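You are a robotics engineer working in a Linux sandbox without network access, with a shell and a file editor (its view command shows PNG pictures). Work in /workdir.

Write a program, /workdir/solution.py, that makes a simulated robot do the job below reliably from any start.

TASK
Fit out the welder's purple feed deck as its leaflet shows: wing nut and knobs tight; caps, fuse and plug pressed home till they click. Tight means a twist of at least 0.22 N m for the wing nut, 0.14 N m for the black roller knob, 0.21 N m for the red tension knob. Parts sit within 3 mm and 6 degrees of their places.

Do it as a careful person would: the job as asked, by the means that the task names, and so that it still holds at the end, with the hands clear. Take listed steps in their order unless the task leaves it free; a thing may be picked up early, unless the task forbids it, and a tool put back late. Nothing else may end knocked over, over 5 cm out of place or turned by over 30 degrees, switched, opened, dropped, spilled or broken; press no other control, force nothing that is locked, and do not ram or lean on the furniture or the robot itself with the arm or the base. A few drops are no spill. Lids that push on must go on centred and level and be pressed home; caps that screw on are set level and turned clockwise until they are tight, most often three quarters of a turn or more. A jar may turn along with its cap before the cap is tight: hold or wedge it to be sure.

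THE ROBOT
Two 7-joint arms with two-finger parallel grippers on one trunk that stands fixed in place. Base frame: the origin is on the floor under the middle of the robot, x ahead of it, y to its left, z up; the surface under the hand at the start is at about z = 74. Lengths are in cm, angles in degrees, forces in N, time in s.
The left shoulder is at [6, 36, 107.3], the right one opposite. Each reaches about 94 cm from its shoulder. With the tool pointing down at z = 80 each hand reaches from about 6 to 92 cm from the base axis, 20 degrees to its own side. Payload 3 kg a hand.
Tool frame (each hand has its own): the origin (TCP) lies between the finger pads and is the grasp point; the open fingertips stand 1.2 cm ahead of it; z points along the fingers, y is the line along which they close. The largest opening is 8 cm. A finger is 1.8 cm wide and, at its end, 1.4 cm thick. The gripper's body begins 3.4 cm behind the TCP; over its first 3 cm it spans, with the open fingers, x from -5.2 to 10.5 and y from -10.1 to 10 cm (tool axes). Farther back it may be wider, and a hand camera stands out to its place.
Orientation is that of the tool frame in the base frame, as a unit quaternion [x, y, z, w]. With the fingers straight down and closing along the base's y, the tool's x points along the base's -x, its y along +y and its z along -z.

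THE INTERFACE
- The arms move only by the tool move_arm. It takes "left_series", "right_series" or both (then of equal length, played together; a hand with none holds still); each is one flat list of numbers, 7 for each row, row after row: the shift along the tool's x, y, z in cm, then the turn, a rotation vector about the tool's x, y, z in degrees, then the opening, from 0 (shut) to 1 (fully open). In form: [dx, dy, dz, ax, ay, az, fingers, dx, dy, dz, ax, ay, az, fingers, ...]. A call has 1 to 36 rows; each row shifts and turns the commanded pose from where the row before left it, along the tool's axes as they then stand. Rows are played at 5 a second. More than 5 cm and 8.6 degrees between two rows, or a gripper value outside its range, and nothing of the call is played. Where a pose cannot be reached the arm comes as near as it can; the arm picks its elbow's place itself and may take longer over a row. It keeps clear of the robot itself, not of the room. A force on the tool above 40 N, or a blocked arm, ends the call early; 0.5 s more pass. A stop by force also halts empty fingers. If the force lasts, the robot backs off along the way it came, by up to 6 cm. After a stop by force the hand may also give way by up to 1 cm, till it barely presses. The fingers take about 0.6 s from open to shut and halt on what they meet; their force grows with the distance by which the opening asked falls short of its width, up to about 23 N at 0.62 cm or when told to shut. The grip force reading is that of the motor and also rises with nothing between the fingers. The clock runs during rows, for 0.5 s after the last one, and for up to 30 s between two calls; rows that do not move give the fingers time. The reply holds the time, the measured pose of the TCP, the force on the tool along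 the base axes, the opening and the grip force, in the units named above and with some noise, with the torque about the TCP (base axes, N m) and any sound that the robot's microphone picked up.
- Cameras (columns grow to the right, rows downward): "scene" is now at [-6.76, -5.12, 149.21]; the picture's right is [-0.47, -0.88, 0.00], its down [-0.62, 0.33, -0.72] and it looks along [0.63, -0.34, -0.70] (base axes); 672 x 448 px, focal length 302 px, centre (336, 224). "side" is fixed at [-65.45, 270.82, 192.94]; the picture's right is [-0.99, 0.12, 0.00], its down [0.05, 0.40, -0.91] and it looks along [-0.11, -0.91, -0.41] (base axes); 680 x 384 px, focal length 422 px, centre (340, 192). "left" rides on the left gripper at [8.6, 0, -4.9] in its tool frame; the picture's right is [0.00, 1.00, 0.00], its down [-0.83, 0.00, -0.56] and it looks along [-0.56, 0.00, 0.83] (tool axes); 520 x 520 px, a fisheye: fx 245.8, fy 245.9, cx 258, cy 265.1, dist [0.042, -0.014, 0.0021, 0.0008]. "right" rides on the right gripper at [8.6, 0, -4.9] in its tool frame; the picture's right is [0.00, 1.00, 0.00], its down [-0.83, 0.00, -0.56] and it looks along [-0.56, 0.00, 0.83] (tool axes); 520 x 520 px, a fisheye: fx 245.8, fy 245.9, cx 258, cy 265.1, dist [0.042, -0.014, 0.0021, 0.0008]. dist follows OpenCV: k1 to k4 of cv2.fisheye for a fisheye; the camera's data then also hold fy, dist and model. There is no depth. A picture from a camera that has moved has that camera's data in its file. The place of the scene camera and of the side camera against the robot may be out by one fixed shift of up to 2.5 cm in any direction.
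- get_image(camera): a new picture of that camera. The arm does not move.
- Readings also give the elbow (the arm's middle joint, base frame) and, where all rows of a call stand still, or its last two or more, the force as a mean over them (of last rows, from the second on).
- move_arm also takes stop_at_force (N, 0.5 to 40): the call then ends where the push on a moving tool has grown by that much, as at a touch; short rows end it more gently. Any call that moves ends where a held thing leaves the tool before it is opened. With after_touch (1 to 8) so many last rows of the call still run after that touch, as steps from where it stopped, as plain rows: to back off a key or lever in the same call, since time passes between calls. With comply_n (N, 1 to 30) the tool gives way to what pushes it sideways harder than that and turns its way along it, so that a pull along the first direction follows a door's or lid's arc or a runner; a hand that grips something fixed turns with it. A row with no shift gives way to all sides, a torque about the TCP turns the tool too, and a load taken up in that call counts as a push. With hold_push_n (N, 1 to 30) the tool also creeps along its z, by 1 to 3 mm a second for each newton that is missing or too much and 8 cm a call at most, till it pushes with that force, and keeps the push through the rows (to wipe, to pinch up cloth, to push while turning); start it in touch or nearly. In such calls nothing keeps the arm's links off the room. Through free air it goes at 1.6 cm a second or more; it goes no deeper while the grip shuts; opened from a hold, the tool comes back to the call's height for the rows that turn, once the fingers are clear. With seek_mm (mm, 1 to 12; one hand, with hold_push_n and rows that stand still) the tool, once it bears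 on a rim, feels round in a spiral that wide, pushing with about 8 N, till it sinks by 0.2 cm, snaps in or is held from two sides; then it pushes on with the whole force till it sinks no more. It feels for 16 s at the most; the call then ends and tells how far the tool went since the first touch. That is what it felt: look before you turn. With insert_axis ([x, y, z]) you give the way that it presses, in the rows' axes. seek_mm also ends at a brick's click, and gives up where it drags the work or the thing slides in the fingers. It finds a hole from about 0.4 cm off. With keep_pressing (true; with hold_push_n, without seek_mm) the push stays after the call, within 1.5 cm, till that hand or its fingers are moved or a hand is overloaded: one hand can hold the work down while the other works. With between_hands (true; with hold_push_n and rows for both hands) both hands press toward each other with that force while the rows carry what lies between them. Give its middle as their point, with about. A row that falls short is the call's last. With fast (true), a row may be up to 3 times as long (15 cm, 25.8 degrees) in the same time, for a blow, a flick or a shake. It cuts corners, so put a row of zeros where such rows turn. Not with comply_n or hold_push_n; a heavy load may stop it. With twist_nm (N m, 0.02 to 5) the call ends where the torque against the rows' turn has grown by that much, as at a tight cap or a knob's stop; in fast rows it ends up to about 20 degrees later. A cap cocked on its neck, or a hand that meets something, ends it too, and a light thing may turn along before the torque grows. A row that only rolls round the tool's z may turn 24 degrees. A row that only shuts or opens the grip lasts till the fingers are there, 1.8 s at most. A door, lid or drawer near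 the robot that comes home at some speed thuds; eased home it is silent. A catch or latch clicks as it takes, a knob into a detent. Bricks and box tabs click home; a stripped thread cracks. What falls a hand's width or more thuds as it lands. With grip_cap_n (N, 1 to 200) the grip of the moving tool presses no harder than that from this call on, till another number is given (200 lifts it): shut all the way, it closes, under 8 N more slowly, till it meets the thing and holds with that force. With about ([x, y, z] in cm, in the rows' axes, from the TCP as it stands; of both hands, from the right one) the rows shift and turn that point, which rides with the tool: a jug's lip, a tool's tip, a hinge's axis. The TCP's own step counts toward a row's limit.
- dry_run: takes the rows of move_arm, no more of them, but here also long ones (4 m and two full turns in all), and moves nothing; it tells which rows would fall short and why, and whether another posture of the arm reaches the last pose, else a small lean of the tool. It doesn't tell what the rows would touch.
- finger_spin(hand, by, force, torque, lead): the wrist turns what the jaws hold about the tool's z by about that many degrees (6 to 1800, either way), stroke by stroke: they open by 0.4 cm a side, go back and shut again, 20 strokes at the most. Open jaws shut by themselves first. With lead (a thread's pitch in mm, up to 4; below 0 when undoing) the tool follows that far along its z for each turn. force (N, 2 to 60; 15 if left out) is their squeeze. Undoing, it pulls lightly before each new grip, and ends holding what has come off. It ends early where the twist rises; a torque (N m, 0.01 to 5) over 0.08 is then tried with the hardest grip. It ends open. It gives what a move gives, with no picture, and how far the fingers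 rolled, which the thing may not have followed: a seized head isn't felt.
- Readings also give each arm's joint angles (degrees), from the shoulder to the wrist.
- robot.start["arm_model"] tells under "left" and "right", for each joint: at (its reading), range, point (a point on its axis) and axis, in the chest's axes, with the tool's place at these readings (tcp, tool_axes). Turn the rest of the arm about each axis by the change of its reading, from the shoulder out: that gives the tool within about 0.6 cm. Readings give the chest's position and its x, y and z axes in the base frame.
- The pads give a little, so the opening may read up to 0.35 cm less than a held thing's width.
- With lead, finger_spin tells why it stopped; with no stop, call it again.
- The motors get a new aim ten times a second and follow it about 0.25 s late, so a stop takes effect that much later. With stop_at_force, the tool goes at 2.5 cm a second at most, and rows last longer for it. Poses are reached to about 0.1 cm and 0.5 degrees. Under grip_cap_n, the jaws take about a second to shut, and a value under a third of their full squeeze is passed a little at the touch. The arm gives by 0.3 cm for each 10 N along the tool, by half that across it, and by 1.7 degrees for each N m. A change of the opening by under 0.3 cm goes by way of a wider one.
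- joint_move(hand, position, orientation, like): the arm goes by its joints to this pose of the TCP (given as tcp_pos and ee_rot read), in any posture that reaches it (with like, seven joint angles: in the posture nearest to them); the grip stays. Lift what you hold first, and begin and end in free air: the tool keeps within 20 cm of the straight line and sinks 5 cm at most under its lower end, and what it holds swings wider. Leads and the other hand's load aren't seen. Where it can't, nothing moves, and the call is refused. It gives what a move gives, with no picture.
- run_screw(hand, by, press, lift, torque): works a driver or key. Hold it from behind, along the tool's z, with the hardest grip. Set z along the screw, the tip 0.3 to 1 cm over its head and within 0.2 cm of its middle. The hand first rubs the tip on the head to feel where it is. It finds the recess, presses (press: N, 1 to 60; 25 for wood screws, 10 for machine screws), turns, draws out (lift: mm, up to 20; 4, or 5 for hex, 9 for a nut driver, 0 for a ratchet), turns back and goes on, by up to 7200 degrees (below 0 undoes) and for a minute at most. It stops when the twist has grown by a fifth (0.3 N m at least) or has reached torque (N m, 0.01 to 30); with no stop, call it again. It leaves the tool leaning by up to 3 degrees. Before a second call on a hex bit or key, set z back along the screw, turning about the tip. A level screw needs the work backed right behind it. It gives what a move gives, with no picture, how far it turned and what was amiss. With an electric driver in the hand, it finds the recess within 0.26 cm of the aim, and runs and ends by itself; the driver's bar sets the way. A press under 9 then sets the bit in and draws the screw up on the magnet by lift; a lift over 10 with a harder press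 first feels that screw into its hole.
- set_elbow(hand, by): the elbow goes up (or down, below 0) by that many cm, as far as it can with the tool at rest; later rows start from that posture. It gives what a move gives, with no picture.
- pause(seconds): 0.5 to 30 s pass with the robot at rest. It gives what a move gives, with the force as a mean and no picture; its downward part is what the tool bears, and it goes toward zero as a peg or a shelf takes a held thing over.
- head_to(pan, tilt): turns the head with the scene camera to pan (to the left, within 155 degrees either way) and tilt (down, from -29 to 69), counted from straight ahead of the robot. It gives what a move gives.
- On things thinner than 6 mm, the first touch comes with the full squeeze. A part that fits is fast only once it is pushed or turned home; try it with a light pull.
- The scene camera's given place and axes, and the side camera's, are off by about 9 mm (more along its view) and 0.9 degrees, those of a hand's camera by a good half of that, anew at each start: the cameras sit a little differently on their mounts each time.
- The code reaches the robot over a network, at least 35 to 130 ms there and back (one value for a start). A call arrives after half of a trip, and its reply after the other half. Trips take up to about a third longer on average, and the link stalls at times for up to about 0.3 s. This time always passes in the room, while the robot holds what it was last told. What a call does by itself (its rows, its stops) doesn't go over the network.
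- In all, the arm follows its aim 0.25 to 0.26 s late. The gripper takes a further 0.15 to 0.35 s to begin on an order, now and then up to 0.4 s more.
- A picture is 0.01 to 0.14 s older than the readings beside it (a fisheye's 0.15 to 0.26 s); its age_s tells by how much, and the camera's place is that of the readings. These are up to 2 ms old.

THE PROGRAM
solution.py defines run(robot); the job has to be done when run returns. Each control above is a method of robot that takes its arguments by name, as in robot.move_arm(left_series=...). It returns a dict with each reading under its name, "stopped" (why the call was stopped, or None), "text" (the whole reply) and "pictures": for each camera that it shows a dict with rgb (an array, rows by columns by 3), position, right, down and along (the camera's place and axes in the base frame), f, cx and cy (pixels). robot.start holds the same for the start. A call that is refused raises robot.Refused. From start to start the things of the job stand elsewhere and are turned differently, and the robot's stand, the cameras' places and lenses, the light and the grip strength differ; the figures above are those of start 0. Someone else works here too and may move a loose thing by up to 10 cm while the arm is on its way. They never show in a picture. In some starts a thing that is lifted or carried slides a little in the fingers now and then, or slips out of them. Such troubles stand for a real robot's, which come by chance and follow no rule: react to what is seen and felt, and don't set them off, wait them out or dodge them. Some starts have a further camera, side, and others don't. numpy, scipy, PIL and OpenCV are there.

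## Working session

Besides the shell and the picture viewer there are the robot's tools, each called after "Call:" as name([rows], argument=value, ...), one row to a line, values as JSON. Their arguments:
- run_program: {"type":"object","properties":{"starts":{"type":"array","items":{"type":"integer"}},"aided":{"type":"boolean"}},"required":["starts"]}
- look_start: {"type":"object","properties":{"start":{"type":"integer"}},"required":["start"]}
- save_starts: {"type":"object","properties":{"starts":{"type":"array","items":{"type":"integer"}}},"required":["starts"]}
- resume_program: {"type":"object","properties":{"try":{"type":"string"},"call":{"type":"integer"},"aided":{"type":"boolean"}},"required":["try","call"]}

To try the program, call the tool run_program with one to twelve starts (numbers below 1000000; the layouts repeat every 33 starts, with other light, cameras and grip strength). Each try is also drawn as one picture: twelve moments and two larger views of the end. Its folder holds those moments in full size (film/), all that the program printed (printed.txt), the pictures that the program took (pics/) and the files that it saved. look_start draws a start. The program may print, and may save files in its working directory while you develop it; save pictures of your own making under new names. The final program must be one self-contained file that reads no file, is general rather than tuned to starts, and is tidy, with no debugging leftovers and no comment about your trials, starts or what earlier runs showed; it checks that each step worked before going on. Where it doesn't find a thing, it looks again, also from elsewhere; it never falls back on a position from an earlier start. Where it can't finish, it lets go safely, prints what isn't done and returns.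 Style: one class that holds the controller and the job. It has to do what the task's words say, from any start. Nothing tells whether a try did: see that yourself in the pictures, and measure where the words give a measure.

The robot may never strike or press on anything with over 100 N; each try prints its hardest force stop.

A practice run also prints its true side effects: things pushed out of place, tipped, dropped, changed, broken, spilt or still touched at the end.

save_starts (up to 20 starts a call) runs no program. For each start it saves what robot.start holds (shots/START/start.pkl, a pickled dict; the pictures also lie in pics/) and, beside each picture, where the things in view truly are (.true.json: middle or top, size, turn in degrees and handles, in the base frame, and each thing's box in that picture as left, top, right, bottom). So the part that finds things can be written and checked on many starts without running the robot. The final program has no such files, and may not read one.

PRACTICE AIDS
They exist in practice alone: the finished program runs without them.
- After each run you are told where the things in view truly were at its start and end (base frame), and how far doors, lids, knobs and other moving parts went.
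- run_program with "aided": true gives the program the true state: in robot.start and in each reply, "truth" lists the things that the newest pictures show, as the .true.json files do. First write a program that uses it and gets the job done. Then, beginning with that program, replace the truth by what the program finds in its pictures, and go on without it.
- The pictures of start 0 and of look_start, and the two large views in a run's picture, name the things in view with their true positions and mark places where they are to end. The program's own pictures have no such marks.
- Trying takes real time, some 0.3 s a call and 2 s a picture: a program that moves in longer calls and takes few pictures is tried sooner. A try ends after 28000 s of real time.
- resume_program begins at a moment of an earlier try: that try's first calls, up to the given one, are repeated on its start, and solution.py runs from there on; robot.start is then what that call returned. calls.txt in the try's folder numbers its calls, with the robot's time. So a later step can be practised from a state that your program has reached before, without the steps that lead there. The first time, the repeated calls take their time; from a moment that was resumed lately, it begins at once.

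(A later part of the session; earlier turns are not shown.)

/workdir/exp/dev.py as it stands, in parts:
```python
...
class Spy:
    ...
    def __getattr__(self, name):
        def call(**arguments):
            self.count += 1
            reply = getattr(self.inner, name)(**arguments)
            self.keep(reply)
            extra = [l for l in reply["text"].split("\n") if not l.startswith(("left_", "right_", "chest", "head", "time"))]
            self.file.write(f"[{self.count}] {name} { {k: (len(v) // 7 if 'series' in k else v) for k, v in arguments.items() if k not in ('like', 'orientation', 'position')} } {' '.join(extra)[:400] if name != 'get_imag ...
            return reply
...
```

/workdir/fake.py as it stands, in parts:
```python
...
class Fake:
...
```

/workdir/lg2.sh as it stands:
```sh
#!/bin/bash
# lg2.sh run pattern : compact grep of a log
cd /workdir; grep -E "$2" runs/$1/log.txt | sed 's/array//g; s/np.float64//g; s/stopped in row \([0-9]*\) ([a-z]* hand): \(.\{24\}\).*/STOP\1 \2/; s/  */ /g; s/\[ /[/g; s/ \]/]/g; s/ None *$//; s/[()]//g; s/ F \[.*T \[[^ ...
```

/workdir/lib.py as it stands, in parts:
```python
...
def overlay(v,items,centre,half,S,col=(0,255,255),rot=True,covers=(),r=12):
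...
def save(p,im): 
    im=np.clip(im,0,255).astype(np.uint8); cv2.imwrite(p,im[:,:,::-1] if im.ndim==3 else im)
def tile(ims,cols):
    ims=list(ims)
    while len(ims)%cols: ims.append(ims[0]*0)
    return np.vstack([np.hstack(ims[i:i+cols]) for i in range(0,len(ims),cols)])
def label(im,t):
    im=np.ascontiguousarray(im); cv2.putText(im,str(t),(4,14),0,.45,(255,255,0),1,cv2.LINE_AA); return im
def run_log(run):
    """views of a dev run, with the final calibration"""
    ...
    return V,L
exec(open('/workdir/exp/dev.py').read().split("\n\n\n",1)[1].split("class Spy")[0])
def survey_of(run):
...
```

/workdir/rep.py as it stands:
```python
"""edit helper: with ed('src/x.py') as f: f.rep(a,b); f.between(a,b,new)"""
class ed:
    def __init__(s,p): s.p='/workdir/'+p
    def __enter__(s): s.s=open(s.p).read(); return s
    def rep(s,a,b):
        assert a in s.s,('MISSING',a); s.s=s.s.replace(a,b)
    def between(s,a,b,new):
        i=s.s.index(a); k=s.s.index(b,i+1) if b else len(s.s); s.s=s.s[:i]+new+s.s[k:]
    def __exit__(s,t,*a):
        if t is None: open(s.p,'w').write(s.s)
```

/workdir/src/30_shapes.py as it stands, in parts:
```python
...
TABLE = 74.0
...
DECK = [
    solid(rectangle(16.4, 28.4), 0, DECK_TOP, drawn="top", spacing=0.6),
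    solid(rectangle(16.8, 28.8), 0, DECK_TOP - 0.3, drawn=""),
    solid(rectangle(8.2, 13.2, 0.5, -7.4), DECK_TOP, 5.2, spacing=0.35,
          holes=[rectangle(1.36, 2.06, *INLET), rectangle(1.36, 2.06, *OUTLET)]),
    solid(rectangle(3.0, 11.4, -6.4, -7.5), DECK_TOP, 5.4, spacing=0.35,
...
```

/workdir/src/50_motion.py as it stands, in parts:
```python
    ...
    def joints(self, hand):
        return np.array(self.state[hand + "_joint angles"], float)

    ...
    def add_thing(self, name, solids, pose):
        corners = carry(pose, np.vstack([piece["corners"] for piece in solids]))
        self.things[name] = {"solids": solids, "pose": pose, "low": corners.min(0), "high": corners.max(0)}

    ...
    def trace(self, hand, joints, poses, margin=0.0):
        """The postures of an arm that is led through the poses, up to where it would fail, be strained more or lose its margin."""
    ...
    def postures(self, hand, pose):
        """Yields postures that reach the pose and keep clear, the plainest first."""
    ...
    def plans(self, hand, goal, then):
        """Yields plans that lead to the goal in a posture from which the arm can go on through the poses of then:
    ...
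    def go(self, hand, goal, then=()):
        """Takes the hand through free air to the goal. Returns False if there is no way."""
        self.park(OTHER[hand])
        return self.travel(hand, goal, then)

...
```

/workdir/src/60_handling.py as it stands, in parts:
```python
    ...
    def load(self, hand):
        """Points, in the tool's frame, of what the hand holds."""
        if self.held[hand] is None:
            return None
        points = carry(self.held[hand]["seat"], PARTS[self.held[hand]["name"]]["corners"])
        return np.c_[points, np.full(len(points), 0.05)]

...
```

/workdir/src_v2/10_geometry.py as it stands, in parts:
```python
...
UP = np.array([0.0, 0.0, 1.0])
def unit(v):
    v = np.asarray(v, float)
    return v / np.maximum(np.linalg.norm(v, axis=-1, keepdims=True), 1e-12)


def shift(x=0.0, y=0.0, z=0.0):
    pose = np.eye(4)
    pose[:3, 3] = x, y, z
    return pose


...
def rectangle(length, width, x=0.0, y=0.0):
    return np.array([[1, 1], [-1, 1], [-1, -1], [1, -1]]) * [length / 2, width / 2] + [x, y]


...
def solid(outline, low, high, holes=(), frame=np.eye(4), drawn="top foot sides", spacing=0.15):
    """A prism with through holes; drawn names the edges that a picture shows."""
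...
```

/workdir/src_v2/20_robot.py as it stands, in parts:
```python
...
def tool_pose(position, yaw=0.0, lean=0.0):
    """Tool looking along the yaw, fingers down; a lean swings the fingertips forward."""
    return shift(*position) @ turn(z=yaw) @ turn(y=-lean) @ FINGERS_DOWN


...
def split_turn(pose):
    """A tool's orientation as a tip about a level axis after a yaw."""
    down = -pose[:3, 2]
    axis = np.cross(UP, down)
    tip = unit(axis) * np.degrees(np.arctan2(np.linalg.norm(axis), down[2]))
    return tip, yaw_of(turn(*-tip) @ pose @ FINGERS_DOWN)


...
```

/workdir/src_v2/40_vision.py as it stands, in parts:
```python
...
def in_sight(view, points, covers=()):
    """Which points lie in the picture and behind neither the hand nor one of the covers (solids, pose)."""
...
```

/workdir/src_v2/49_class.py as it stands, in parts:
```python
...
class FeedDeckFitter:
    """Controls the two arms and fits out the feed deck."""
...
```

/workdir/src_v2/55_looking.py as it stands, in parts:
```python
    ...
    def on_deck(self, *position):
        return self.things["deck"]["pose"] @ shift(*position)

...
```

```bash
cd /workdir && python3 - <<'E'
from rep import *
with ed('exp/dev.py') as f:
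    f.rep('''            self.file.write(f"[{self.count}] {name} ''','''            hand = arguments.get("hand") or ("left" if "left_series" in arguments else "right")
            extra = [f"J{np.round(reply.get(hand + '_joint angles', [])).astype(int).tolist()}"] + [l for l in extra if "allow a turn" not in l]
            self.file.write(f"[{self.count}] {name} ''')
E
cat > t59.py <<'E'
from fake import *
L=pickle.load(open('runs/033_start18/log.pkl','rb')); S_=L['shots']
class R: Refused=Refused; start=pickle.load(open('shots/18/start.pkl','rb'))
j=S.FeedDeckFitter(R); j.robot=Fake(j); j.note=lambda *a,**k:None; j.tell=j.note
j.add_thing("table", [solid(rectangle(110, 300), -5, 0, drawn="")], shift(75, 0, TABLE)); j.add_thing('deck',DECK,S_[14]['things']['deck'])
j.add_thing("unseen", [solid(rectangle(110, 300), 0, 10.6, drawn="")], shift(75, 0, TABLE))
h='left'; print(j.chain[h]['range'].T)
for s in S_[13:15]: print(j.go(h,s['tool']),j.joints(h).round())
tool=j.on_deck()@tool_pose((0,6,19),90,0); inward=unit((j.chain[h]["points"][0] - tool[:3, 3]) * [1, 1, 0])
for back in range(0,21,4):
    g=shift(*(back * inward + 0.4 * back * UP)) @ tool; p=next(j.plans(h,g,()),None)
    if p:
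        print(back,g[:3,3],len(p[0]),p[1],len(p[2]),[q.round() for q in j.postures(h,g)])
        for q,P in list(zip(j.trace(h,p[1][-1],p[2][1:]),p[2]))[::5]: print(q.round(),P[:3,3],round(split_turn(P)[1]))
        break
E
python3 t59.py
```

```text
[[-164.  -99. -164.    6. -164.  -33. -209.]
 [ 164.   99.  164.  174.  164.  179.  119.]]
True [ 32.  54.  29.  59. -24.  72. -32.]
True [ 34.  53.  26.  61. -21.  71.  57.]
8 [ 54.37 -18.96  96.2 ] 7 [array([-87.56,  -1.39, 136.08, 131.07,   1.35,  47.93,  47.27])] 48 [array([  14.,   53.,   54.,   75.,  -43.,   73., -201.])]
[-88.  -1. 136. 131.   1.  48.  47.] [40.14 -2.72 98.45] 0
[-85.   8. 134. 138.  -7.  48.  31.] [37.73  0.01 99.  ] -23
[-82.   8. 131. 138.  -8.  48.  -5.] [37.73  0.01 99.  ] -60
[-78.   9. 127. 138.  -9.  48. -42.] [37.72  0.   99.  ] -98
[-73.  10. 122. 138. -11.  48. -78.] [37.72 -0.   99.  ] -135
[ -68.   12.  117.  137.  -14.   49. -114.] [37.71 -0.01 99.  ] -173
[ -62.   15.  111.  137.  -18.   50. -148.] [37.71 -0.01 99.  ] 150
[ -55.   20.  105.  137.  -25.   51. -180.] [37.7  -0.02 99.  ] 113
[ -37.   20.   88.  130.  -26.   52. -203.] [40.08 -2.73 98.6 ] 90
[   9.   45.   53.   87.  -37.   67. -201.] [ 51.99 -16.25  96.6 ] 90
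```

```bash
cd /workdir && ./lg2.sh 033_start3 "SEARCH" | tail -11 | cut -c1-100; python3 - <<'E'
from lib import *
ims=[]
for run,ts in (('033_start13',(250,259.5)),('033_start29',(275,284)),('033_start3',(300,470))):
    V,L=run_log(run); C=[]
    for v in V:
        if ts[0]<v['time']<ts[1]:
            c=np.array(v['truth']['blue wire spool']['centre']); 
            if in_sight(v,c[None])[0]: C.append((np.linalg.norm(v['camera'][:3,3]-c),v,c))
    for d,v,c in sorted(C,key=lambda c:c[0])[:2]:
        ims.append(label(cv2.resize(overlay(v,[],c,120,1.5),(360,360)),f"{run} {v['time']:.0f}"))
save('v/a.png',tile(ims,3))
E
```

```text
[176] 309.8 SEARCH spool [-22.01 9.98 0.99] 19 0.00 False [-18.52, -30.97, -0.41], 102.0, 90
[182] 317.0 SEARCH spool [-0.01 10. 5.] 19 0.00 False [-18.52, -30.97, -0.41], 102.0, 90
[188] 323.9 SEARCH spool [-21.97 -28.02 0.99] 19 0.18 90, [3.98, 0.92, 0.05], 90 [-18.52, -30.97, -0
[194] 337.3 SEARCH spool [0.03 -28. 0.99] 19 0.00 False [-18.52, -30.97, -0.41], 102.0, 90
[207] 355.5 SEARCH spool [-1.49 -7.5 6.2] 14 0.02 90, [-12.33, -18.83, -4.56], 90 [-18.52, -30.97, -
[213] 395.0 SEARCH spool [18.01 -7.98 0.99] 19 0.00 False [-18.52, -30.97, -0.41], 102.0, 90
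[220] 407.5 SEARCH spool [17.99 10.02 0.99] 19 0.00 False [-18.52, -30.97, -0.41], 102.0, 90
[227] 417.9 SEARCH spool [-22.03 27.98 0.99] 19 0.11 0, [-11.73, -73.46, 2.79], 90 [-18.52, -30.97, 
[233] 427.9 SEARCH spool [-0.03 28. 1.59] 19 0.06 90, [-13.83, -70.14, -0.55], 90 [-18.52, -30.97, -
[243] 451.1 SEARCH spool [18.03 -27.98 0.99] 19 0.00 False [-18.52, -30.97, -0.41], 102.0, 90
[251] 467.8 SEARCH spool [17.97 28.02 0.99] 19 0.05 90, [-22.11, -72.81, -0.55], 90 [-18.52, -30.97,
```

View /workdir/v/a.png

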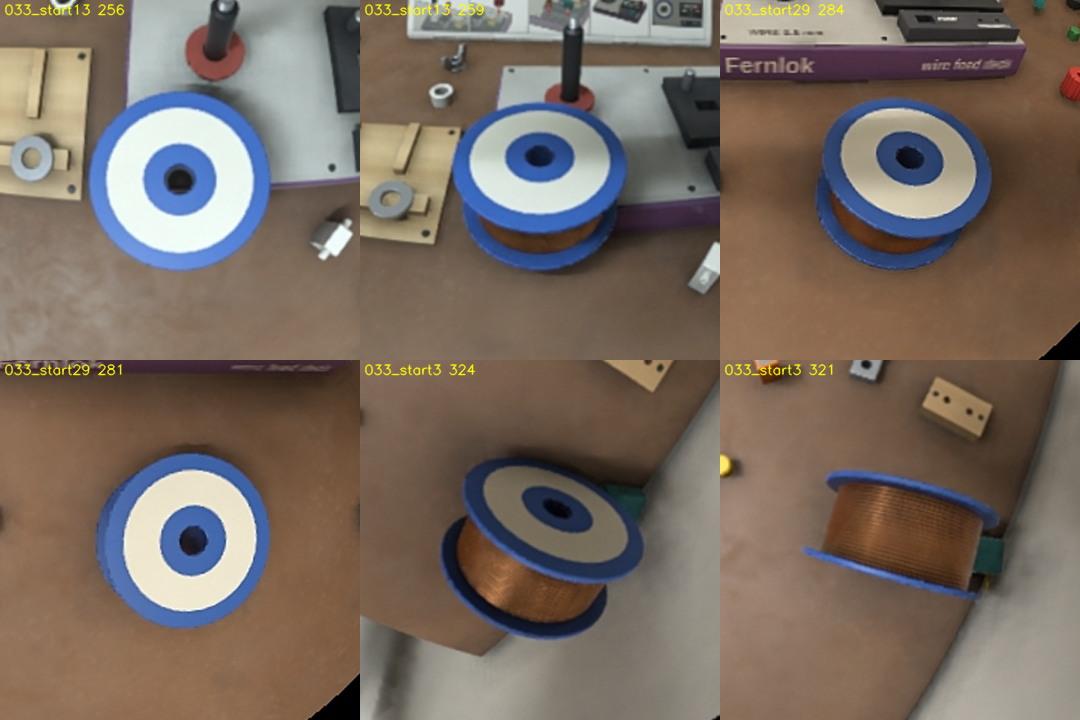

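```bash
cd /workdir; ls; wc -l src/*.py; cat build.sh final.sh; ls runs | tail -8
```

```text
__pycache__
ba.py
base0.py
build.sh
cases.py
data
deck.pkl
dev.py
elbow_all.pkl
exp
exp_head.py
fake.py
final.sh
geo.py
keep.sh
kin0.py
lg.sh
lg2.sh
lib.py
mont.py
off.py
offj.py
p.py
pics
rep.py
runs
runs_006_start1.npy
s58.py
shots
show.sh
shp.py
solution.py
src
src_v1
src_v2
start0
sum51.py
t1.py
t10.py
t11.py
t12.py
t13.py
t14.py
t15.py
t16.py
t17.py
t18.py
t19.py
t2.py
t20.py
t21.py
t22.py
t23.py
t24.py
t25.py
t26.py
t27.py
t28.py
t29.py
t3.py
t30.py
t31.py
t32.py
t33.py
t34.py
t35.py
t36.py
t37.py
t38.py
t39.py
t4.py
t40.py
t41.py
t42.py
t43.py
t44.py
t45.py
t46.py
t47.py
t48.py
t49.py
t5.py
t50.py
t51.py
t52.py
t53.py
t54.py
t55.py
t56.py
t57.py
t58.py
t59.py
t6.py
t7.py
t8.py
t9.py
tab.py
v
   231 src/10_geometry.py
   177 src/20_robot.py
   139 src/30_shapes.py
   205 src/40_vision.py
   185 src/45_finding.py
    36 src/49_class.py
   306 src/50_motion.py
   131 src/55_looking.py
   181 src/57_searching.py
   134 src/60_handling.py
   174 src/65_fitting.py
   194 src/70_mounting.py
    97 src/80_job.py
  2190 total
#!/bin/bash
# usage: build.sh [extra files...]
cd /workdir; cat src/[1-8]*.py "$@" > solution.py; python3 -m py_compile solution.py
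#!/bin/bash
# final.sh [out]: the tidy program without development aids
cd /workdir; out=${1:-solution.py}
cat src/[1-8]*.py | grep -v '#dev$' | sed -E 's/^    (.*)  #dedent$/\1/; s/ as refusal:  #refused/:/' > $out
cat >> $out <<'EOT'


def run(robot):
    FeedDeckFitter(robot).run()
EOT
python3 -m py_compile $out
032_start6
032_start7
032_start8
032_start9
033_start13
033_start18
033_start29
033_start3
```

```bash
cd /workdir; cat src/50_motion.py
```

```text
    # ---- Readings and calls ----

    def pose(self, hand):
        pose = shift(*self.state[hand + "_tcp_pos"] + self.offset[hand])
        pose[:3, :3] = Rotation.from_quat(self.state[hand + "_ee_rot"]).as_matrix()
        return pose

    def joints(self, hand):
        return np.array(self.state[hand + "_joint angles"], float)

    def width(self, hand):
        return self.state[hand + "_width"]

    def force(self, hand):
        return np.array(self.state.get(hand + "_mean force", self.state[hand + "_contact_force"]), float)

    def call(self, hand, control, /, **arguments):
        """Uses a control that leaves the hand's aim where the hand ends. Returns why it stopped."""
        self.state = getattr(self.robot, control)(**arguments)
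        self.aim[hand] = self.pose(hand)
        self.heard += re.findall("heard: .*(?:snap|click)", self.state["text"])
        held = self.held[hand]
        if held is not None and (self.width(hand) < 0.4 * held["width"] or "left the tool" in (self.state["stopped"] or "")):
            self.last_seen[held["name"]] = carry(self.held_pose(hand), PARTS[held["name"]]["middle"])
            self.held[hand] = None
            self.tell(hand, "DROP")  #dev
            self.set_fingers(hand, held["width"] + 0.6)
            raise Trouble(f"the {held['name']} slipped out of the fingers")
        return self.state["stopped"]

    def play(self, hand, poses, rest=0, **options):
        """Leads the hand's aim through the poses, a row for each. Returns why it stopped."""
        poses = list(poses)
        poses += [poses[-1] if poses else self.aim[hand]] * rest
        for first in range(0, len(poses), 36):
            aim, series = self.aim[hand], []
            for pose in poses[first:first + 36]:
                row = inverse(aim) @ pose
                series += [*row[:3, 3], *rotation_vector(row), self.opening[hand] / FULL_OPENING]
                aim = pose
            stopped = self.call(hand, "move_arm", **{hand + "_series": [round(float(v), 5) for v in series]}, **options)
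            if stopped:
                return stopped
            distance, angle = gap(aim, self.aim[hand])
            if distance > 1.5 or angle > 8:
                return "it fell short"
            if "hold_push_n" not in options:
                self.aim[hand] = aim
        return None

    def slide(self, hand, goal, step=2.0, rest=0, **options):
        return self.play(hand, way_poses(self.aim[hand], goal, step=step), rest, **options)

    def move_by(self, hand, offset, step=1.0, rest=0, **options):
        start, along = self.aim[hand], unit(offset)
        stopped = self.slide(hand, shift(*offset) @ start, step, rest, **options)
        if "row's line" in (stopped or ""):
            self.aim[hand] = shift(*along * (along @ (self.pose(hand) - start)[:3, 3])) @ start
        return stopped

    def feel(self, hand, way, force):
        """Moves slowly along the way till the hand meets something. Returns whether it did."""
        return bool(self.move_by(hand, way, step=0.13, stop_at_force=force))

    def set_fingers(self, hand, opening, **options):
        self.opening[hand] = float(np.clip(opening, 0, FULL_OPENING))
        return self.play(hand, [], rest=3, **options)

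    def settle(self, hand, goal, within=0.04):
        """Works off the play in the joints till the measured pose is the goal."""
        for _ in range(8):
            error = goal @ inverse(self.pose(hand))
            offset, twist = goal[:3, 3] - self.pose(hand)[:3, 3], rotation_vector(error)
            if np.linalg.norm(offset * [1, 1, 0.4]) < within and np.linalg.norm(twist) < 0.6:
                break
            aim = shift(*(self.aim[hand][:3, 3] + 0.7 * offset)) @ turn(*0.6 * twist) \
                @ shift(*-self.aim[hand][:3, 3]) @ self.aim[hand]
            if self.slide(hand, aim, stop_at_force=10):
                break

    # ---- Keeping clear of things ----

    def add_thing(self, name, solids, pose):
        corners = carry(pose, np.vstack([piece["corners"] for piece in solids]))
        self.things[name] = {"solids": solids, "pose": pose, "low": corners.min(0), "high": corners.max(0)}

    def slack(self, points, ignore=()):
        """Least room that the points (x, y, z, radius) have, up to 3 cm."""
        least = 3.0
        centres, radii = points[:, :3], points[:, 3]
        low, high = centres - radii[:, None] - least, centres + radii[:, None] + least
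        lowest, highest = low.min(0), high.max(0)
        for name, thing in self.things.items():
            if name in ignore or (thing["low"] > highest).any() or (thing["high"] < lowest).any():
                continue
            near = ((low < thing["high"]) & (high > thing["low"])).all(1)
            if near.any():
                least = min(least, (clearance(thing["solids"], thing["pose"], centres[near]) - radii[near]).min())
        return least

    def hand_slack(self, pose, opening, ignore=(), load=None):
        points = hand_points(opening)
        if load is not None:
            points = np.vstack([points, load])
        return self.slack(placed(pose, points), ignore)

    def arm_slack(self, hand, joints, pose):
        """Room between this arm and the things, and between it and the other arm at its rest."""
        arm = arm_points(self.chain[hand], joints)
        mine, theirs = np.vstack([arm, placed(pose, HAND_BALLS)]), self.resting[OTHER[hand]]
        apart = np.linalg.norm(mine[:, None, :3] - theirs[:, :3], axis=2) - mine[:, 3:] - theirs[:, 3]
        return min(self.slack(arm), apart.min() - 2.0)

    def note_rest(self, hand):
        self.resting[hand] = np.vstack([arm_points(self.chain[hand], self.joints(hand)), placed(self.pose(hand), HAND_BALLS)])

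    def trace(self, hand, joints, poses, margin=0.0):
        """The postures of an arm that is led through the poses, up to where it would fail, be strained more or lose its margin."""
        postures = [joints]
        for pose in poses:
            joints = solve_joints(self.chain[hand], joints, pose)
            if joints is None or np.abs(joints - postures[-1]).max() > 25 or strain(joints) > strain(postures[0]) + 4:
                break
            slack = self.arm_slack(hand, joints, pose)
            if slack < margin:
                break
            postures.append(joints)
            margin = max(margin, min(slack - 0.3, 0.0))
        return postures

    def can_follow(self, hand, joints, poses):
        return len(self.trace(hand, joints, poses)) > len(poses)

    def postures(self, hand, pose):
        """Yields postures that reach the pose and keep clear, the plainest first."""
        chain, side = self.chain[hand], SIDE[hand]
        if too_far(chain, pose):
            return
        bearing = bearing_of(chain, pose)
        roll = wrap(side * (split_turn(pose)[1] - bearing) + 45) - 45
        far = np.hypot(*wrist_reach(chain, pose)[:2])
        joints = np.array([-side * bearing, far - 40, 0, 215 - 1.7 * far, 0, 55, roll])
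        cramped = []
        for swivel in (0, 20, 40, 60, -20, -40):
            found = solve_joints(chain, joints, pose, -side * swivel, rounds=30)
            slack = -1 if found is None or strain(found) else self.arm_slack(hand, found, pose)
            if slack >= ARM_MARGIN:
                yield found
            elif slack >= 0:
                cramped.append(found)
        yield from cramped

    def can_repose(self, hand, start, end):
        """Whether the arm can go from one posture to another by its joints, with the tool staying near the straight way."""
        first, last = (forward(self.chain[hand], joints)[3] for joints in (start, end))
        a, b, least = first[:3, 3], last[:3, 3], min(-0.5, self.arm_slack(hand, start, first))
        for share in np.linspace(0.07, 0.93, 5 + int(np.abs(end - start).max() / 15 + np.linalg.norm(b - a) / 3)):
            between = start + share * (end - start)
            tool = forward(self.chain[hand], between)[3]
            if tool[2, 3] < min(a[2], b[2]) - 4 or np.linalg.norm(tool[:3, 3] - a - share * (b - a)) > 17 \
                    or self.arm_slack(hand, between, tool) < least or self.room(hand, tool) < 1.2:
                return False
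        return True

    def reposing(self, hand, start, end, splits=2):
        """The postures through which such a move leads, split up if need be; empty if there is no way."""
        if self.can_repose(hand, start, end):
            return [end]
        chain = self.chain[hand]
        halfway = blend(forward(chain, start)[3], forward(chain, end)[3], 0.5)
        between = solve_joints(chain, (start + end) / 2, halfway, rounds=20) if splits else None
        if between is None or strain(between) > max(strain(start), 10) or self.arm_slack(hand, between, halfway) < 0:
            return []
        first = self.reposing(hand, start, between, splits - 1)
        second = first and self.reposing(hand, between, end, splits - 1)
        return second and first + second

    def room(self, hand, pose):
        """Room of the hand as it is now, with what it holds, at this pose."""
        return self.hand_slack(pose, self.width(hand), load=self.load(hand))

    def ways(self, hand, start, goal):
        """Yields the corners before and after the leg on which the hand turns, the shortest way first.
        With each bump into something the low ways are given up."""
        def raised(pose, height):
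            return shift(z=max(0.0, TABLE + height - pose[2, 3])) @ pose

        def at_ease(pose):
            chain, bearing = self.chain[hand], bearing_of(self.chain[hand], pose)
            inward = np.clip(bearing, *sorted((-8 * SIDE[hand], -50 * SIDE[hand])))
            place = carry(shift(*chain["points"][0][:2], TABLE) @ turn(z=inward), [48, 0, 25])
            return tool_pose(place, split_turn(pose)[1] + inward - bearing)

        if not self.bumps:
            yield [start], [goal]
        for height in (9, 13, 18, 24)[self.bumps:]:
            if self.bumps or TABLE + height > min(start[2, 3], goal[2, 3]):
                yield [start, raised(start, height)], [raised(goal, height), goal]
        for height in (0, 13, 20):
            yield [start, raised(start, height), at_ease(start)], [at_ease(goal), raised(goal, height), goal]

    def plans(self, hand, goal, then):
        """Yields plans that lead to the goal in a posture from which the arm can go on through the poses of then:
        the rows before the moves by the joints, the postures to which those lead, and the poses from there on."""
        def rows(corners, laps=0):
            legs = [way_poses(a, b, laps) for a, b in zip(corners, corners[1:]) if laps or max(gap(a, b)) > 0.01]
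            return [pose for leg in legs for pose in leg + leg[-1:]]

        def free(poses):
            for a, b in zip(poses, poses[1:]):
                for pose in way_poses(a, b, step=1.5):
                    need = min(1.2, *(room + 0.15 * np.hypot(*(pose - end)[:2, 3]) - 0.1 for end, room in ends))
                    if self.room(hand, pose) < need:
                        return False
            return True

        chain, start, now = self.chain[hand], self.aim[hand], self.joints(hand)
        ends = [(pose, self.room(hand, pose)) for pose in (start, goal)]
        finals = [joints for joints in self.postures(hand, goal) if self.can_follow(hand, joints, then)]
        if not finals or ends[1][1] < 0:
            return
        margin = min(self.arm_slack(hand, now, start), max(0.3, self.arm_slack(hand, finals[0], goal))) - 0.3
        leaps = []
        for margin in (min(margin, ARM_MARGIN), min(margin, 0.0)):
            drifting = []
            for before, after in self.ways(hand, start, goal):
                swing = SIDE[hand] * (finals[0][6] - now[6]) + bearing_of(chain, after[0]) - bearing_of(chain, before[-1])
                laps = round((swing - wrap(split_turn(after[0])[1] - split_turn(before[-1])[1])) / 360)
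                poses = [start, *rows(before), *rows([before[-1], after[0]], laps), *rows(after)]
                if not free(poses):
                    continue
                corner, landing = len(rows(before)), len(poses) - 1 - len(rows(after))
                onward = self.trace(hand, now, poses[1:], margin)
                direct = len(onward) == len(poses) and self.can_follow(hand, onward[-1], then)
                for final in finals[:3]:
                    drift = np.linalg.norm(forward(chain, final)[1][3] - forward(chain, onward[-1])[1][3])
                    if direct and drift < 9:
                        yield poses[1:], [], [goal]
                    elif direct and drift < 18:
                        drifting.append((poses[1:], [], [goal]))
                    wanted = dict(zip(range(len(poses))[::-1], self.trace(hand, final, poses[-2::-1], margin)))
                    shared = sorted((index for index in wanted if index < len(onward)), key=lambda index: abs(index - corner))
                    index = next((index for index in shared[::4] if self.can_repose(hand, onward[index], wanted[index])), None)
                    if index is not None:
                        yield poses[1:index + 1], [wanted[index]], poses[index:]
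                        break
                    first, last = min(corner, len(onward) - 1), max(landing, min(wanted))
                    leaps.append((poses[1:first + 1], onward[first], wanted[last], poses[last:]))
                    leaps += [(poses[1:index + 1], onward[index], wanted[index], poses[index:]) for index in shared[:1]]
            yield from drifting
        for first, joints, posture, second in leaps[::-1]:
            postures = self.reposing(hand, joints, posture)
            if postures:
                yield first, postures, second

    def has_failed(self, tool):
        """Whether the hand has met with trouble at about this pose."""
        return any(gap(tool, other)[0] < 0.6 and gap(tool, other)[1] < 14 for other in self.spurned)

    def go(self, hand, goal, then=()):
        """Takes the hand through free air to the goal. Returns False if there is no way."""
        self.park(OTHER[hand])
        return self.travel(hand, goal, then)

    def park(self, hand):
        """Takes the hand out of the other one's way."""
        if hand not in self.parked:
            if not any(self.travel(hand, tool_pose(place, yaw)) for place in PARKING[hand] for yaw in (0, -60 * SIDE[hand])):
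                raise Trouble(f"the {hand} arm finds no way to its rest")
            self.parked.add(hand)
            self.note_rest(hand)

    def repose(self, hand, postures, landing):
        """Goes by the joints through the postures, the last of which has the tool at landing. Returns why it stopped."""
        for posture in postures:
            pose = shift(*-self.offset[hand]) @ (landing if posture is postures[-1] else forward(self.chain[hand], posture)[3])
            stopped = self.call(hand, "joint_move", hand=hand, position=pose[:3, 3].tolist(), like=posture.tolist(),
                                orientation=Rotation.from_matrix(pose[:3, :3]).as_quat().tolist())
            if stopped:
                return stopped
        return None

    def travel(self, hand, goal, then=()):
        refused = []
        for _ in range(5):
            plans = (plan for plan in self.plans(hand, goal, then)
                     if not any(np.abs(posture - other).max() < 10 for posture in plan[1][-1:] for other in refused))
            first, postures, (landing, *second) = next(plans, (None, [], [None]))
            if first is None:
                break
            self.parked.discard(hand)
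            if len(postures) > 1 or postures and gap(landing, ([self.aim[hand]] + first)[-1])[0] > 2:  #dev
                self.note("LEAP", self.joints(hand), postures, landing[:3, 3])  #dev
            try:
                stopped = self.play(hand, first) or self.repose(hand, postures, landing) or self.play(hand, second)
            except self.robot.Refused as refusal:  #refused
                self.note("REFUSED", self.joints(hand), postures, refusal)  #dev
                refused += postures[-1:]
                continue
            if stopped:
                self.bumps += 1
                self.spurned.append(goal)
                raise Trouble(f"the {hand} arm was stopped on its way ({stopped})")
            return True
        return False
```

```bash
cd /workdir; cat src/20_robot.py src/49_class.py src/55_looking.py
```

```text
# ---- The robot's body, as points that each keep a distance from other things. ----

HANDS = ("right", "left")
SIDE = {"left": 1.0, "right": -1.0}
OTHER = {"left": "right", "right": "left"}
PARKING = {"left": [(35, 42, 108), (42, 36, 108)], "right": [(35, -37, 112), (40, -30, 112)]}
FINGERS_DOWN = np.diag([-1.0, 1.0, -1.0, 1.0])
FULL_OPENING = 8.0
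FINGERTIP = 1.2
CAMERA = np.array([8.6, 0.0, -4.9])
HOVER = 4.0
LIFT = 3.0
WITHDRAWAL = 4.2
REACH = 81.0
STROKE = 180
ARM_MARGIN = 2.5
EASY_JOINTS = np.array([[-140, -95, -140, 30, -105, 10, -360], [140, 95, 140, 160, 105, 175, 360]])

# Ever wider choices of grasp: the step of yaw round a round part, the leans, the shifts aside, the skews and the rolls.
GRASP_RANGES = ((15, range(-50, 31, 10), (0, 0.5, -0.5), (0,), (0,)),
                (7.5, range(-55, 36, 5), (0, 0.4, -0.4, 0.7, -0.7), range(-40, 41, 10), (0,)),
                (15, range(-45, 31, 15), (0, 0.5, -0.5), range(-40, 41, 20), (-30, -22, -15, 15, 22, 30)))


def tool_pose(position, yaw=0.0, lean=0.0):
    """Tool looking along the yaw, fingers down; a lean swings the fingertips forward."""
    return shift(*position) @ turn(z=yaw) @ turn(y=-lean) @ FINGERS_DOWN


def facing(point, seen_at, yaw=0.0, lean=0.0):
    """Tool pose in which the point has the tool coordinates seen_at."""
    return tool_pose(point, yaw, lean) @ shift(*-np.asarray(seen_at, float))


def split_turn(pose):
    """A tool's orientation as a tip about a level axis after a yaw."""
    down = -pose[:3, 2]
    axis = np.cross(UP, down)
    tip = unit(axis) * np.degrees(np.arctan2(np.linalg.norm(axis), down[2]))
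    return tip, yaw_of(turn(*-tip) @ pose @ FINGERS_DOWN)


def grid(xs, ys, zs, keep):
    return np.array([[x, y, z, keep] for x in xs for y in ys for z in zs], float)


def finger_points():
    """One finger; y counts outward from the face of its pad."""
    rings = []
    for z in np.r_[1.2, 0.8, 0.35, -0.1, -0.5, -1.05, -1.6, -2.2, -2.8]:
        slant = np.clip((-0.5 - z) / 1.7, 0, 1)
        ring = grid(np.linspace(-1, 1, 5) * (0.9 + 0.15 * slant),
                    np.linspace(0.9 * slant, 1.4 + 1.2 * slant, 4), [z], 0.05 + 0.1 * slant)
        rim = np.ones((5, 4), bool)
        rim[1:-1, 1:-1] = z == 1.2
        rings.append(ring[rim.ravel()])
    return np.vstack(rings)


FINGER = finger_points()
PALM = np.vstack([
    grid([-1.9, -0.65, 0.65, 1.9], np.linspace(-9.4, 9.4, 19), [-3.6], 0.25),
    grid([-1.9, 1.9], np.linspace(-9.7, 9.7, 13), [-4.8, -6.5, -9.0], 0.5),
    grid([-5.3], np.linspace(-2.2, 2.2, 5), [-4.85, -6.0, -7.2], 0.15),
    grid([-3.6], [-2.0, 0.0, 2.0], [-4.2], 0.35),
    grid([9.6], [-1.3, 0.0, 1.3], [-5.0], 0.12),
    grid([7.3], [-1.2, 0.0, 1.2], [-5.5], 0.4),
    grid([10.4], [-1.2, 0.0, 1.2], [-6.5], 0.3),
    grid([5.0, 8.8], [0.0], [-7.7], 1.4),
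    grid([0.0], [0.0], [-12.5, -16.0, -20.0, -23.5], 5.4),
    grid([0.0], [-7.5, 7.5], [-12.0], 3.0)])

# Balls round the links: the joint that moves it last, the joint it lies at, its offset with the arm
# stretched upright (forward, toward the other arm, up), and its radius.
ARM_BALLS = (
    (1, 1, (0, 0, 12), 7.5), (2, 2, (0, 0, -10), 7.5), (2, 2, (2, 0, -2), 7.5),
    (2, 3, (0, 6, 0), 8.0), (3, 3, (0, -6, 0), 8.0), (3, 3, (-8, 0, 9), 7.6), (4, 4, (0, 0, -22), 6.8),
    (4, 4, (0, 6, -14), 5.5), (4, 4, (0, 8, -7), 5.2), (4, 4, (0, 8, 0), 6.0), (5, 5, (0, 0, 0), 6.6))

HAND_BALLS = np.vstack([grid([0.0], [-7.0, 0.0, 7.0], [-6.0, -18.0], 7.0), [[9.0, 0.0, -6.0, 4.0], [0.0, 0.0, 0.0, 8.0]]])

GRIPPER_SOLIDS = [solid(rectangle(4.6, 21.0), -10.0, -3.2, drawn="")]
FINGER_SOLIDS = [solid(rectangle(1.9, 1.55, y=0.68), -0.55, 1.25, drawn=""),
                 solid([[-0.5, 0.4], [-0.5, 1.5], [-2.2, 2.75], [-3.4, 2.75], [-3.4, 0.7], [-2.1, 0.7]],
                       -1.1, 1.1, frame=turn(y=-90), drawn="")]


def placed(pose, points):
    return np.c_[carry(pose, points[:, :3]), points[:, 3]]


def hand_points(opening):
    finger = FINGER + [0, opening / 2, 0, 0]
    return np.vstack([finger, finger * [1, -1, 1, 1], PALM])


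def read_chain(model, chest, side):
    """An arm's joints with all readings at zero, in the base frame."""
    chain = {"axes": unit(np.array(model["axis"]) @ chest[:3, :3].T), "points": carry(chest, model["point"]),
             "range": np.array(model["range"], float), "tool": chest @ shift(*model["tcp"])}
    chain["tool"][:3, :3] = Rotation.from_matrix(chest[:3, :3] @ np.array(model["tool_axes"]).T).as_matrix()
    _, chain["points"], chain["axes"], chain["tool"] = forward(chain, -np.array(model["at"]))
    chain["links"] = np.array([ball[0] for ball in ARM_BALLS])
    chain["balls"] = np.array([[*(chain["points"][at] + np.multiply(offset, [1, -side, 1])), 1.0]
                               for _, at, offset, _ in ARM_BALLS])
    return chain


def forward(chain, joints):
    """The links' displacements, the joints' points and axes, and the tool's pose."""
    steps = np.tile(np.eye(4), (7, 1, 1))
    steps[:, :3, :3] = Rotation.from_rotvec(chain["axes"] * np.radians(joints)[:, None]).as_matrix()
    steps[:, :3, 3] = chain["points"] - np.einsum("nij,nj->ni", steps[:, :3, :3], chain["points"])
    for index in range(1, 7):
        steps[index] = steps[index - 1] @ steps[index]
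    points = np.einsum("nij,nj->ni", steps[:, :3, :3], chain["points"]) + steps[:, :3, 3]
    return steps, points, np.einsum("nij,nj->ni", steps[:, :3, :3], chain["axes"]), steps[6] @ chain["tool"]


def wrist_reach(chain, pose):
    """Where the wrist lies from the shoulder when the tool has this pose."""
    return pose[:3, 3] - 20 * pose[:3, 2] - chain["points"][0]


def too_far(chain, pose):
    return np.linalg.norm(wrist_reach(chain, pose)) > REACH


def bearing_of(chain, pose):
    reach = wrist_reach(chain, pose)
    return np.degrees(np.arctan2(reach[1], reach[0]))


def arm_points(chain, joints):
    centres = np.einsum("nij,nj->ni", forward(chain, joints)[0][chain["links"]], chain["balls"])
    return np.c_[centres[:, :3], [ball[3] for ball in ARM_BALLS]]


def strain(joints):
    """By how many degrees a posture lies outside those in which the arm follows its rows without swinging its elbow."""
    return max(0.0, (EASY_JOINTS[0] - joints).max(), (joints - EASY_JOINTS[1]).max())


def solve_joints(chain, joints, goal, swivel=None, rounds=8):
    """Joint angles for a tool pose, by the least change or with the elbow swung left by swivel; or None."""
    joints = np.array(joints, float)
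    for _ in range(rounds):
        _, points, axes, tool = forward(chain, joints)
        error = np.r_[(goal[:3, 3] - tool[:3, 3]) / 50, cv2.Rodrigues(goal[:3, :3] @ tool[:3, :3].T)[0].ravel()]
        jacobian = np.vstack([np.cross(axes, tool[:3, 3] - points).T / 50, axes.T])
        if swivel is not None:
            line, upper = points[4] - points[0], points[3] - points[0]
            share = upper @ line / (line @ line)
            left = unit(np.cross(UP, line))
            elbow_rate = np.cross(axes, points[3] - points) @ left * (np.arange(7) < 3)
            wrist_rate = np.cross(axes, points[4] - points) @ left * (np.arange(7) < 4)
            wanted = np.linalg.norm(upper - share * line) * np.sin(np.radians(swivel))
            error = np.r_[error, (wanted - upper @ left) / 400]
            jacobian = np.vstack([jacobian, (elbow_rate - share * wrist_rate) / 400])
        if np.abs(error).max() < 5e-4:
            low, high = chain["range"].T
            return joints if ((joints > low + 4) & (joints < high - 4)).all() and joints[3] > 30 else None
        step = np.degrees(jacobian.T @ np.linalg.solve(jacobian @ jacobian.T + 1e-5 * np.eye(len(error)), error))
        joints += step * min(1.0, 25 / np.abs(step).max())
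        joints[3] = max(joints[3], 28.0)
    return None


def way_poses(start, goal, laps=0, step=4.0, angle=7.5):
    """Poses from start (left out) to goal; laps adds whole turns to the change of yaw."""
    (tip_a, yaw_a), (tip_b, yaw_b) = split_turn(start), split_turn(goal)
    swing = wrap(yaw_b - yaw_a) + 360 * laps
    count = int(max(gap(start, goal)[0] / step, (abs(swing) + np.linalg.norm(tip_b - tip_a)) / angle)) + 1
    return [shift(*(start[:3, 3] + share * (goal[:3, 3] - start[:3, 3]))) @ turn(*(tip_a + share * (tip_b - tip_a)))
            @ turn(z=yaw_a + share * swing) @ FINGERS_DOWN for share in np.arange(1, count + 1) / count]


class Trouble(Exception):
    """A step did not work as planned."""


class Failure(Exception):
    """The job cannot go on."""


class FeedDeckFitter:
    """Controls the two arms and fits out the feed deck."""

    def __init__(self, robot):
        self.robot = robot
        self.state = robot.start
        chest = shift(*self.state["chest position"])
        chest[:3, :3] = Rotation.from_matrix(np.transpose(self.state["chest axes"])).as_matrix()
        self.chain = {hand: read_chain(self.state["arm_model"][hand], chest, SIDE[hand]) for hand in HANDS}
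        self.offset = {hand: np.zeros(3) for hand in HANDS}
        self.aim = {hand: self.pose(hand) for hand in HANDS}
        self.opening = dict.fromkeys(HANDS, FULL_OPENING)
        self.mount = {hand: np.zeros(6) for hand in HANDS}
        self.held = dict.fromkeys(HANDS)
        self.things = {}
        self.last_seen = {}
        self.laid = {}
        self.mounted = []
        self.spurned = []
        self.heard = []
        self.bumps = 0
        self.balance = dict.fromkeys(HANDS)
        self.parked = set()
        self.resting = {}
        for hand in HANDS:
            self.note_rest(hand)

    # ---- Looking ----

    def look(self, hand):
        self.play(hand, [], rest=1)
        picture = self.robot.get_image(camera=hand)["pictures"][hand]
        view = make_view(picture, self.pose(hand), self.width(hand), self.mount[hand], self.offset[hand])
        view["balance"] = self.balance[hand]
        self.note(view=view, hand=hand)  #dev
        return view

    def vague(self):
        """The things whose true shapes are not known."""
        return [name for name in self.things if name.startswith(("unseen", "clutter"))]

    def covers(self, point, but=(), reach=25.0):
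        """The things near a point, which may hide it."""
        but = (*but, "table", "wall", *self.vague())
        return [(thing["solids"], thing["pose"]) for name, thing in self.things.items()
                if name not in but and np.linalg.norm(np.clip(point, thing["low"], thing["high"]) - point) < reach]

    def look_at(self, hand, point, distance, steep=90.0, unlike=()):
        """A picture of a point, as nearly as may be that steep; None if the hand finds no place for one.
        It keeps away from the places of the pictures in unlike."""
        seen_at = CAMERA + distance * unit([-0.2, 0, 1])
        covers = [([piece for piece in solids if clearance([piece], pose, point[None])[0] > 0.3], pose)
                  for solids, pose in self.covers(point)]
        options = []
        for turned, lean in itertools.product(range(0, 360, 30), range(-48, 49, 12)):
            tool = facing(point, seen_at, turned, lean)
            eye = carry(tool, CAMERA)
            toward = unit(eye - point)
            cost = abs(np.degrees(np.arcsin(toward[2])) - steep) + abs(wrap(turned)) / 6 + sum(
                100 * max(0.0, 0.6 - np.linalg.norm(toward - unit(view["camera"][:3, 3] - point))) for view in unlike)
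            reach = np.linalg.norm(wrist_reach(self.chain[hand], tool))
            if 30 < reach < REACH:
                options.append((cost + 2 * max(0.0, abs(reach - 56) - 16), tool, eye))
        for _, tool, eye in sorted(options, key=lambda option: option[0])[:70]:
            if self.room(hand, tool) > 1.5 and not any(hidden(*cover, eye, point[None])[0] for cover in covers) \
                    and not self.has_failed(tool) and self.go(hand, tool):
                return self.look(hand)
        return None

    # ---- Getting to know the table ----

    def find_deck(self):
        """Places the deck roughly. Returns a first picture from each hand."""
        views = {hand: self.look(hand) for hand in HANDS}
        self.things.clear()
        self.add_thing("table", [solid(rectangle(110, 300), -5, 0, drawn="")], shift(75, 0, TABLE))
        self.add_thing("unseen", [solid(rectangle(110, 300), 0, 17, drawn="")], shift(75, 0, TABLE))
        for position in (None, (45, 15, 112), (55, 25, 108), (38, 30, 112)):
            if position is not None:
                for hand in HANDS:
                    if self.go(hand, tool_pose(np.multiply(position, [1, SIDE[hand], 1]))):
                        views[hand] = self.look(hand)
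            for view in views.values():
                deck = spot_deck(view)
                if deck is not None:
                    self.add_thing("deck", DECK, deck)
                    return views
        raise Trouble("the feed deck is not to be seen")

    def on_deck(self, *position):
        return self.things["deck"]["pose"] @ shift(*position)

    def map_room(self, views, margin):
        """Notes the wall at the table's right edge and the leaflets behind the deck."""
        deck = self.on_deck()
        start = deck @ turn(z=-90) @ shift(20, -5)
        edge = table_edge(views, start, 50)
        if edge is not None:
            self.add_thing("wall", [solid(rectangle(20, 300, 10), -TABLE, 150, drawn="")], start @ shift(edge + 0.5 - margin))
        for index, (pose, score) in enumerate(spot_leaflets(views, deck)):
            self.things.pop(f"leaflet {index}", None)
            if score > 0.45:
                if not margin:
                    pose = fit_edges(LEAFLET, pose, views, [1, 1, 0, 0, 0, 2], (6, 4, 3, 2), [(DECK, deck)])[0]
                self.add_thing(f"leaflet {index}", LEAFLET, pose @ shift(-margin))
            self.note("leaflet", pose[:2, 3] - deck[:2, 3], yaw_of(pose), score, "edge", edge)  #dev

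    def calibrate(self, hand, views, shots):
        """Fits the camera's seat on the hand to pictures of the deck from all sides. The right hand's pictures
        place the deck; the left arm's readings are then shifted to agree with them."""
        deck, share = self.on_deck(), 0.0
        for shot in (None, *shots):
            if shot is not None:
                place, yaw, lean = shot
                tool = self.on_deck() @ tool_pose(place, yaw, lean)
                inward = unit((self.chain[hand]["points"][0] - tool[:3, 3]) * [1, 1, 0])
                if not any(self.go(hand, shift(*(back * inward + 0.4 * back * UP)) @ tool) for back in range(0, 21, 4)):
                    continue
                views.append(self.look(hand))
            reaches = (14, 10, 6, 4, 3, 2) if len(views) < 4 else (6, 4, 3, 2, 1.5)
            start, spread = (deck, [1.5, 1.5, 0.02, 0, 0, 2]) if hand == "right" else (self.on_deck(), [0.1, 0.1, 0.02, 0, 0, 0])
            deck, share = fit_edges(DECK, shift(*start[:2, 3], TABLE) @ turn(z=yaw_of(start)), views, spread, reaches,
                                    mount=self.mount[hand])
            if hand == "right":
                self.add_thing("deck", DECK, deck)
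            self.note("mount", hand, self.mount[hand], deck[:3, 3], yaw_of(deck), share)  #dev
        if share < 0.55 or len(views) < 4:
            raise Trouble(f"the {hand} camera's pictures do not fit the deck")
        correction = (self.on_deck() - deck)[:3, 3]
        self.offset[hand] = self.offset[hand] + correction
        self.aim[hand] = shift(*correction) @ self.aim[hand]
        for view in views:
            view["camera"] = shift(*correction) @ view["camera"]
        self.balance[hand] = balance(views, self.on_deck())
        for view in views:
            view["balance"] = self.balance[hand]

    def survey(self):
        """Calibrates both cameras and takes pictures of the whole work place."""
        first = self.find_deck()
        for view in first.values():
            view["balance"] = balance([view], self.on_deck())
        self.map_room(list(first.values()), margin=2.0)
        self.add_thing("unseen", [solid(rectangle(110, 300), 0, 10.6, drawn="")], shift(75, 0, TABLE))
        views = []
        for hand, shots, spots in (
                ("right", [((0, 0, 19), 0, 20), *(((-1, -6, 14), yaw, 0) for yaw in (-90, 0, 90, 180))],
                 [(-21, 0), (-20, -25), (2, -27), (23, -27), (15, -9), (15, 7)]),
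                ("left", [((0, 6, 19), yaw, 0) for yaw in (-90, 0, 90, 180)] + [((0, 5, 18), -40, 30)],
                 [(-20, 24), (-4, 27), (15, 26)])):
            taken = [first[hand]]
            self.calibrate(hand, taken, shots)
            for spot in spots:
                taken.append(self.look_at(hand, self.on_deck(*spot, 0.5)[:3, 3], 23))
            views += [view for view in taken if view is not None]
        self.map_room(views, margin=0.0)
        return views
```

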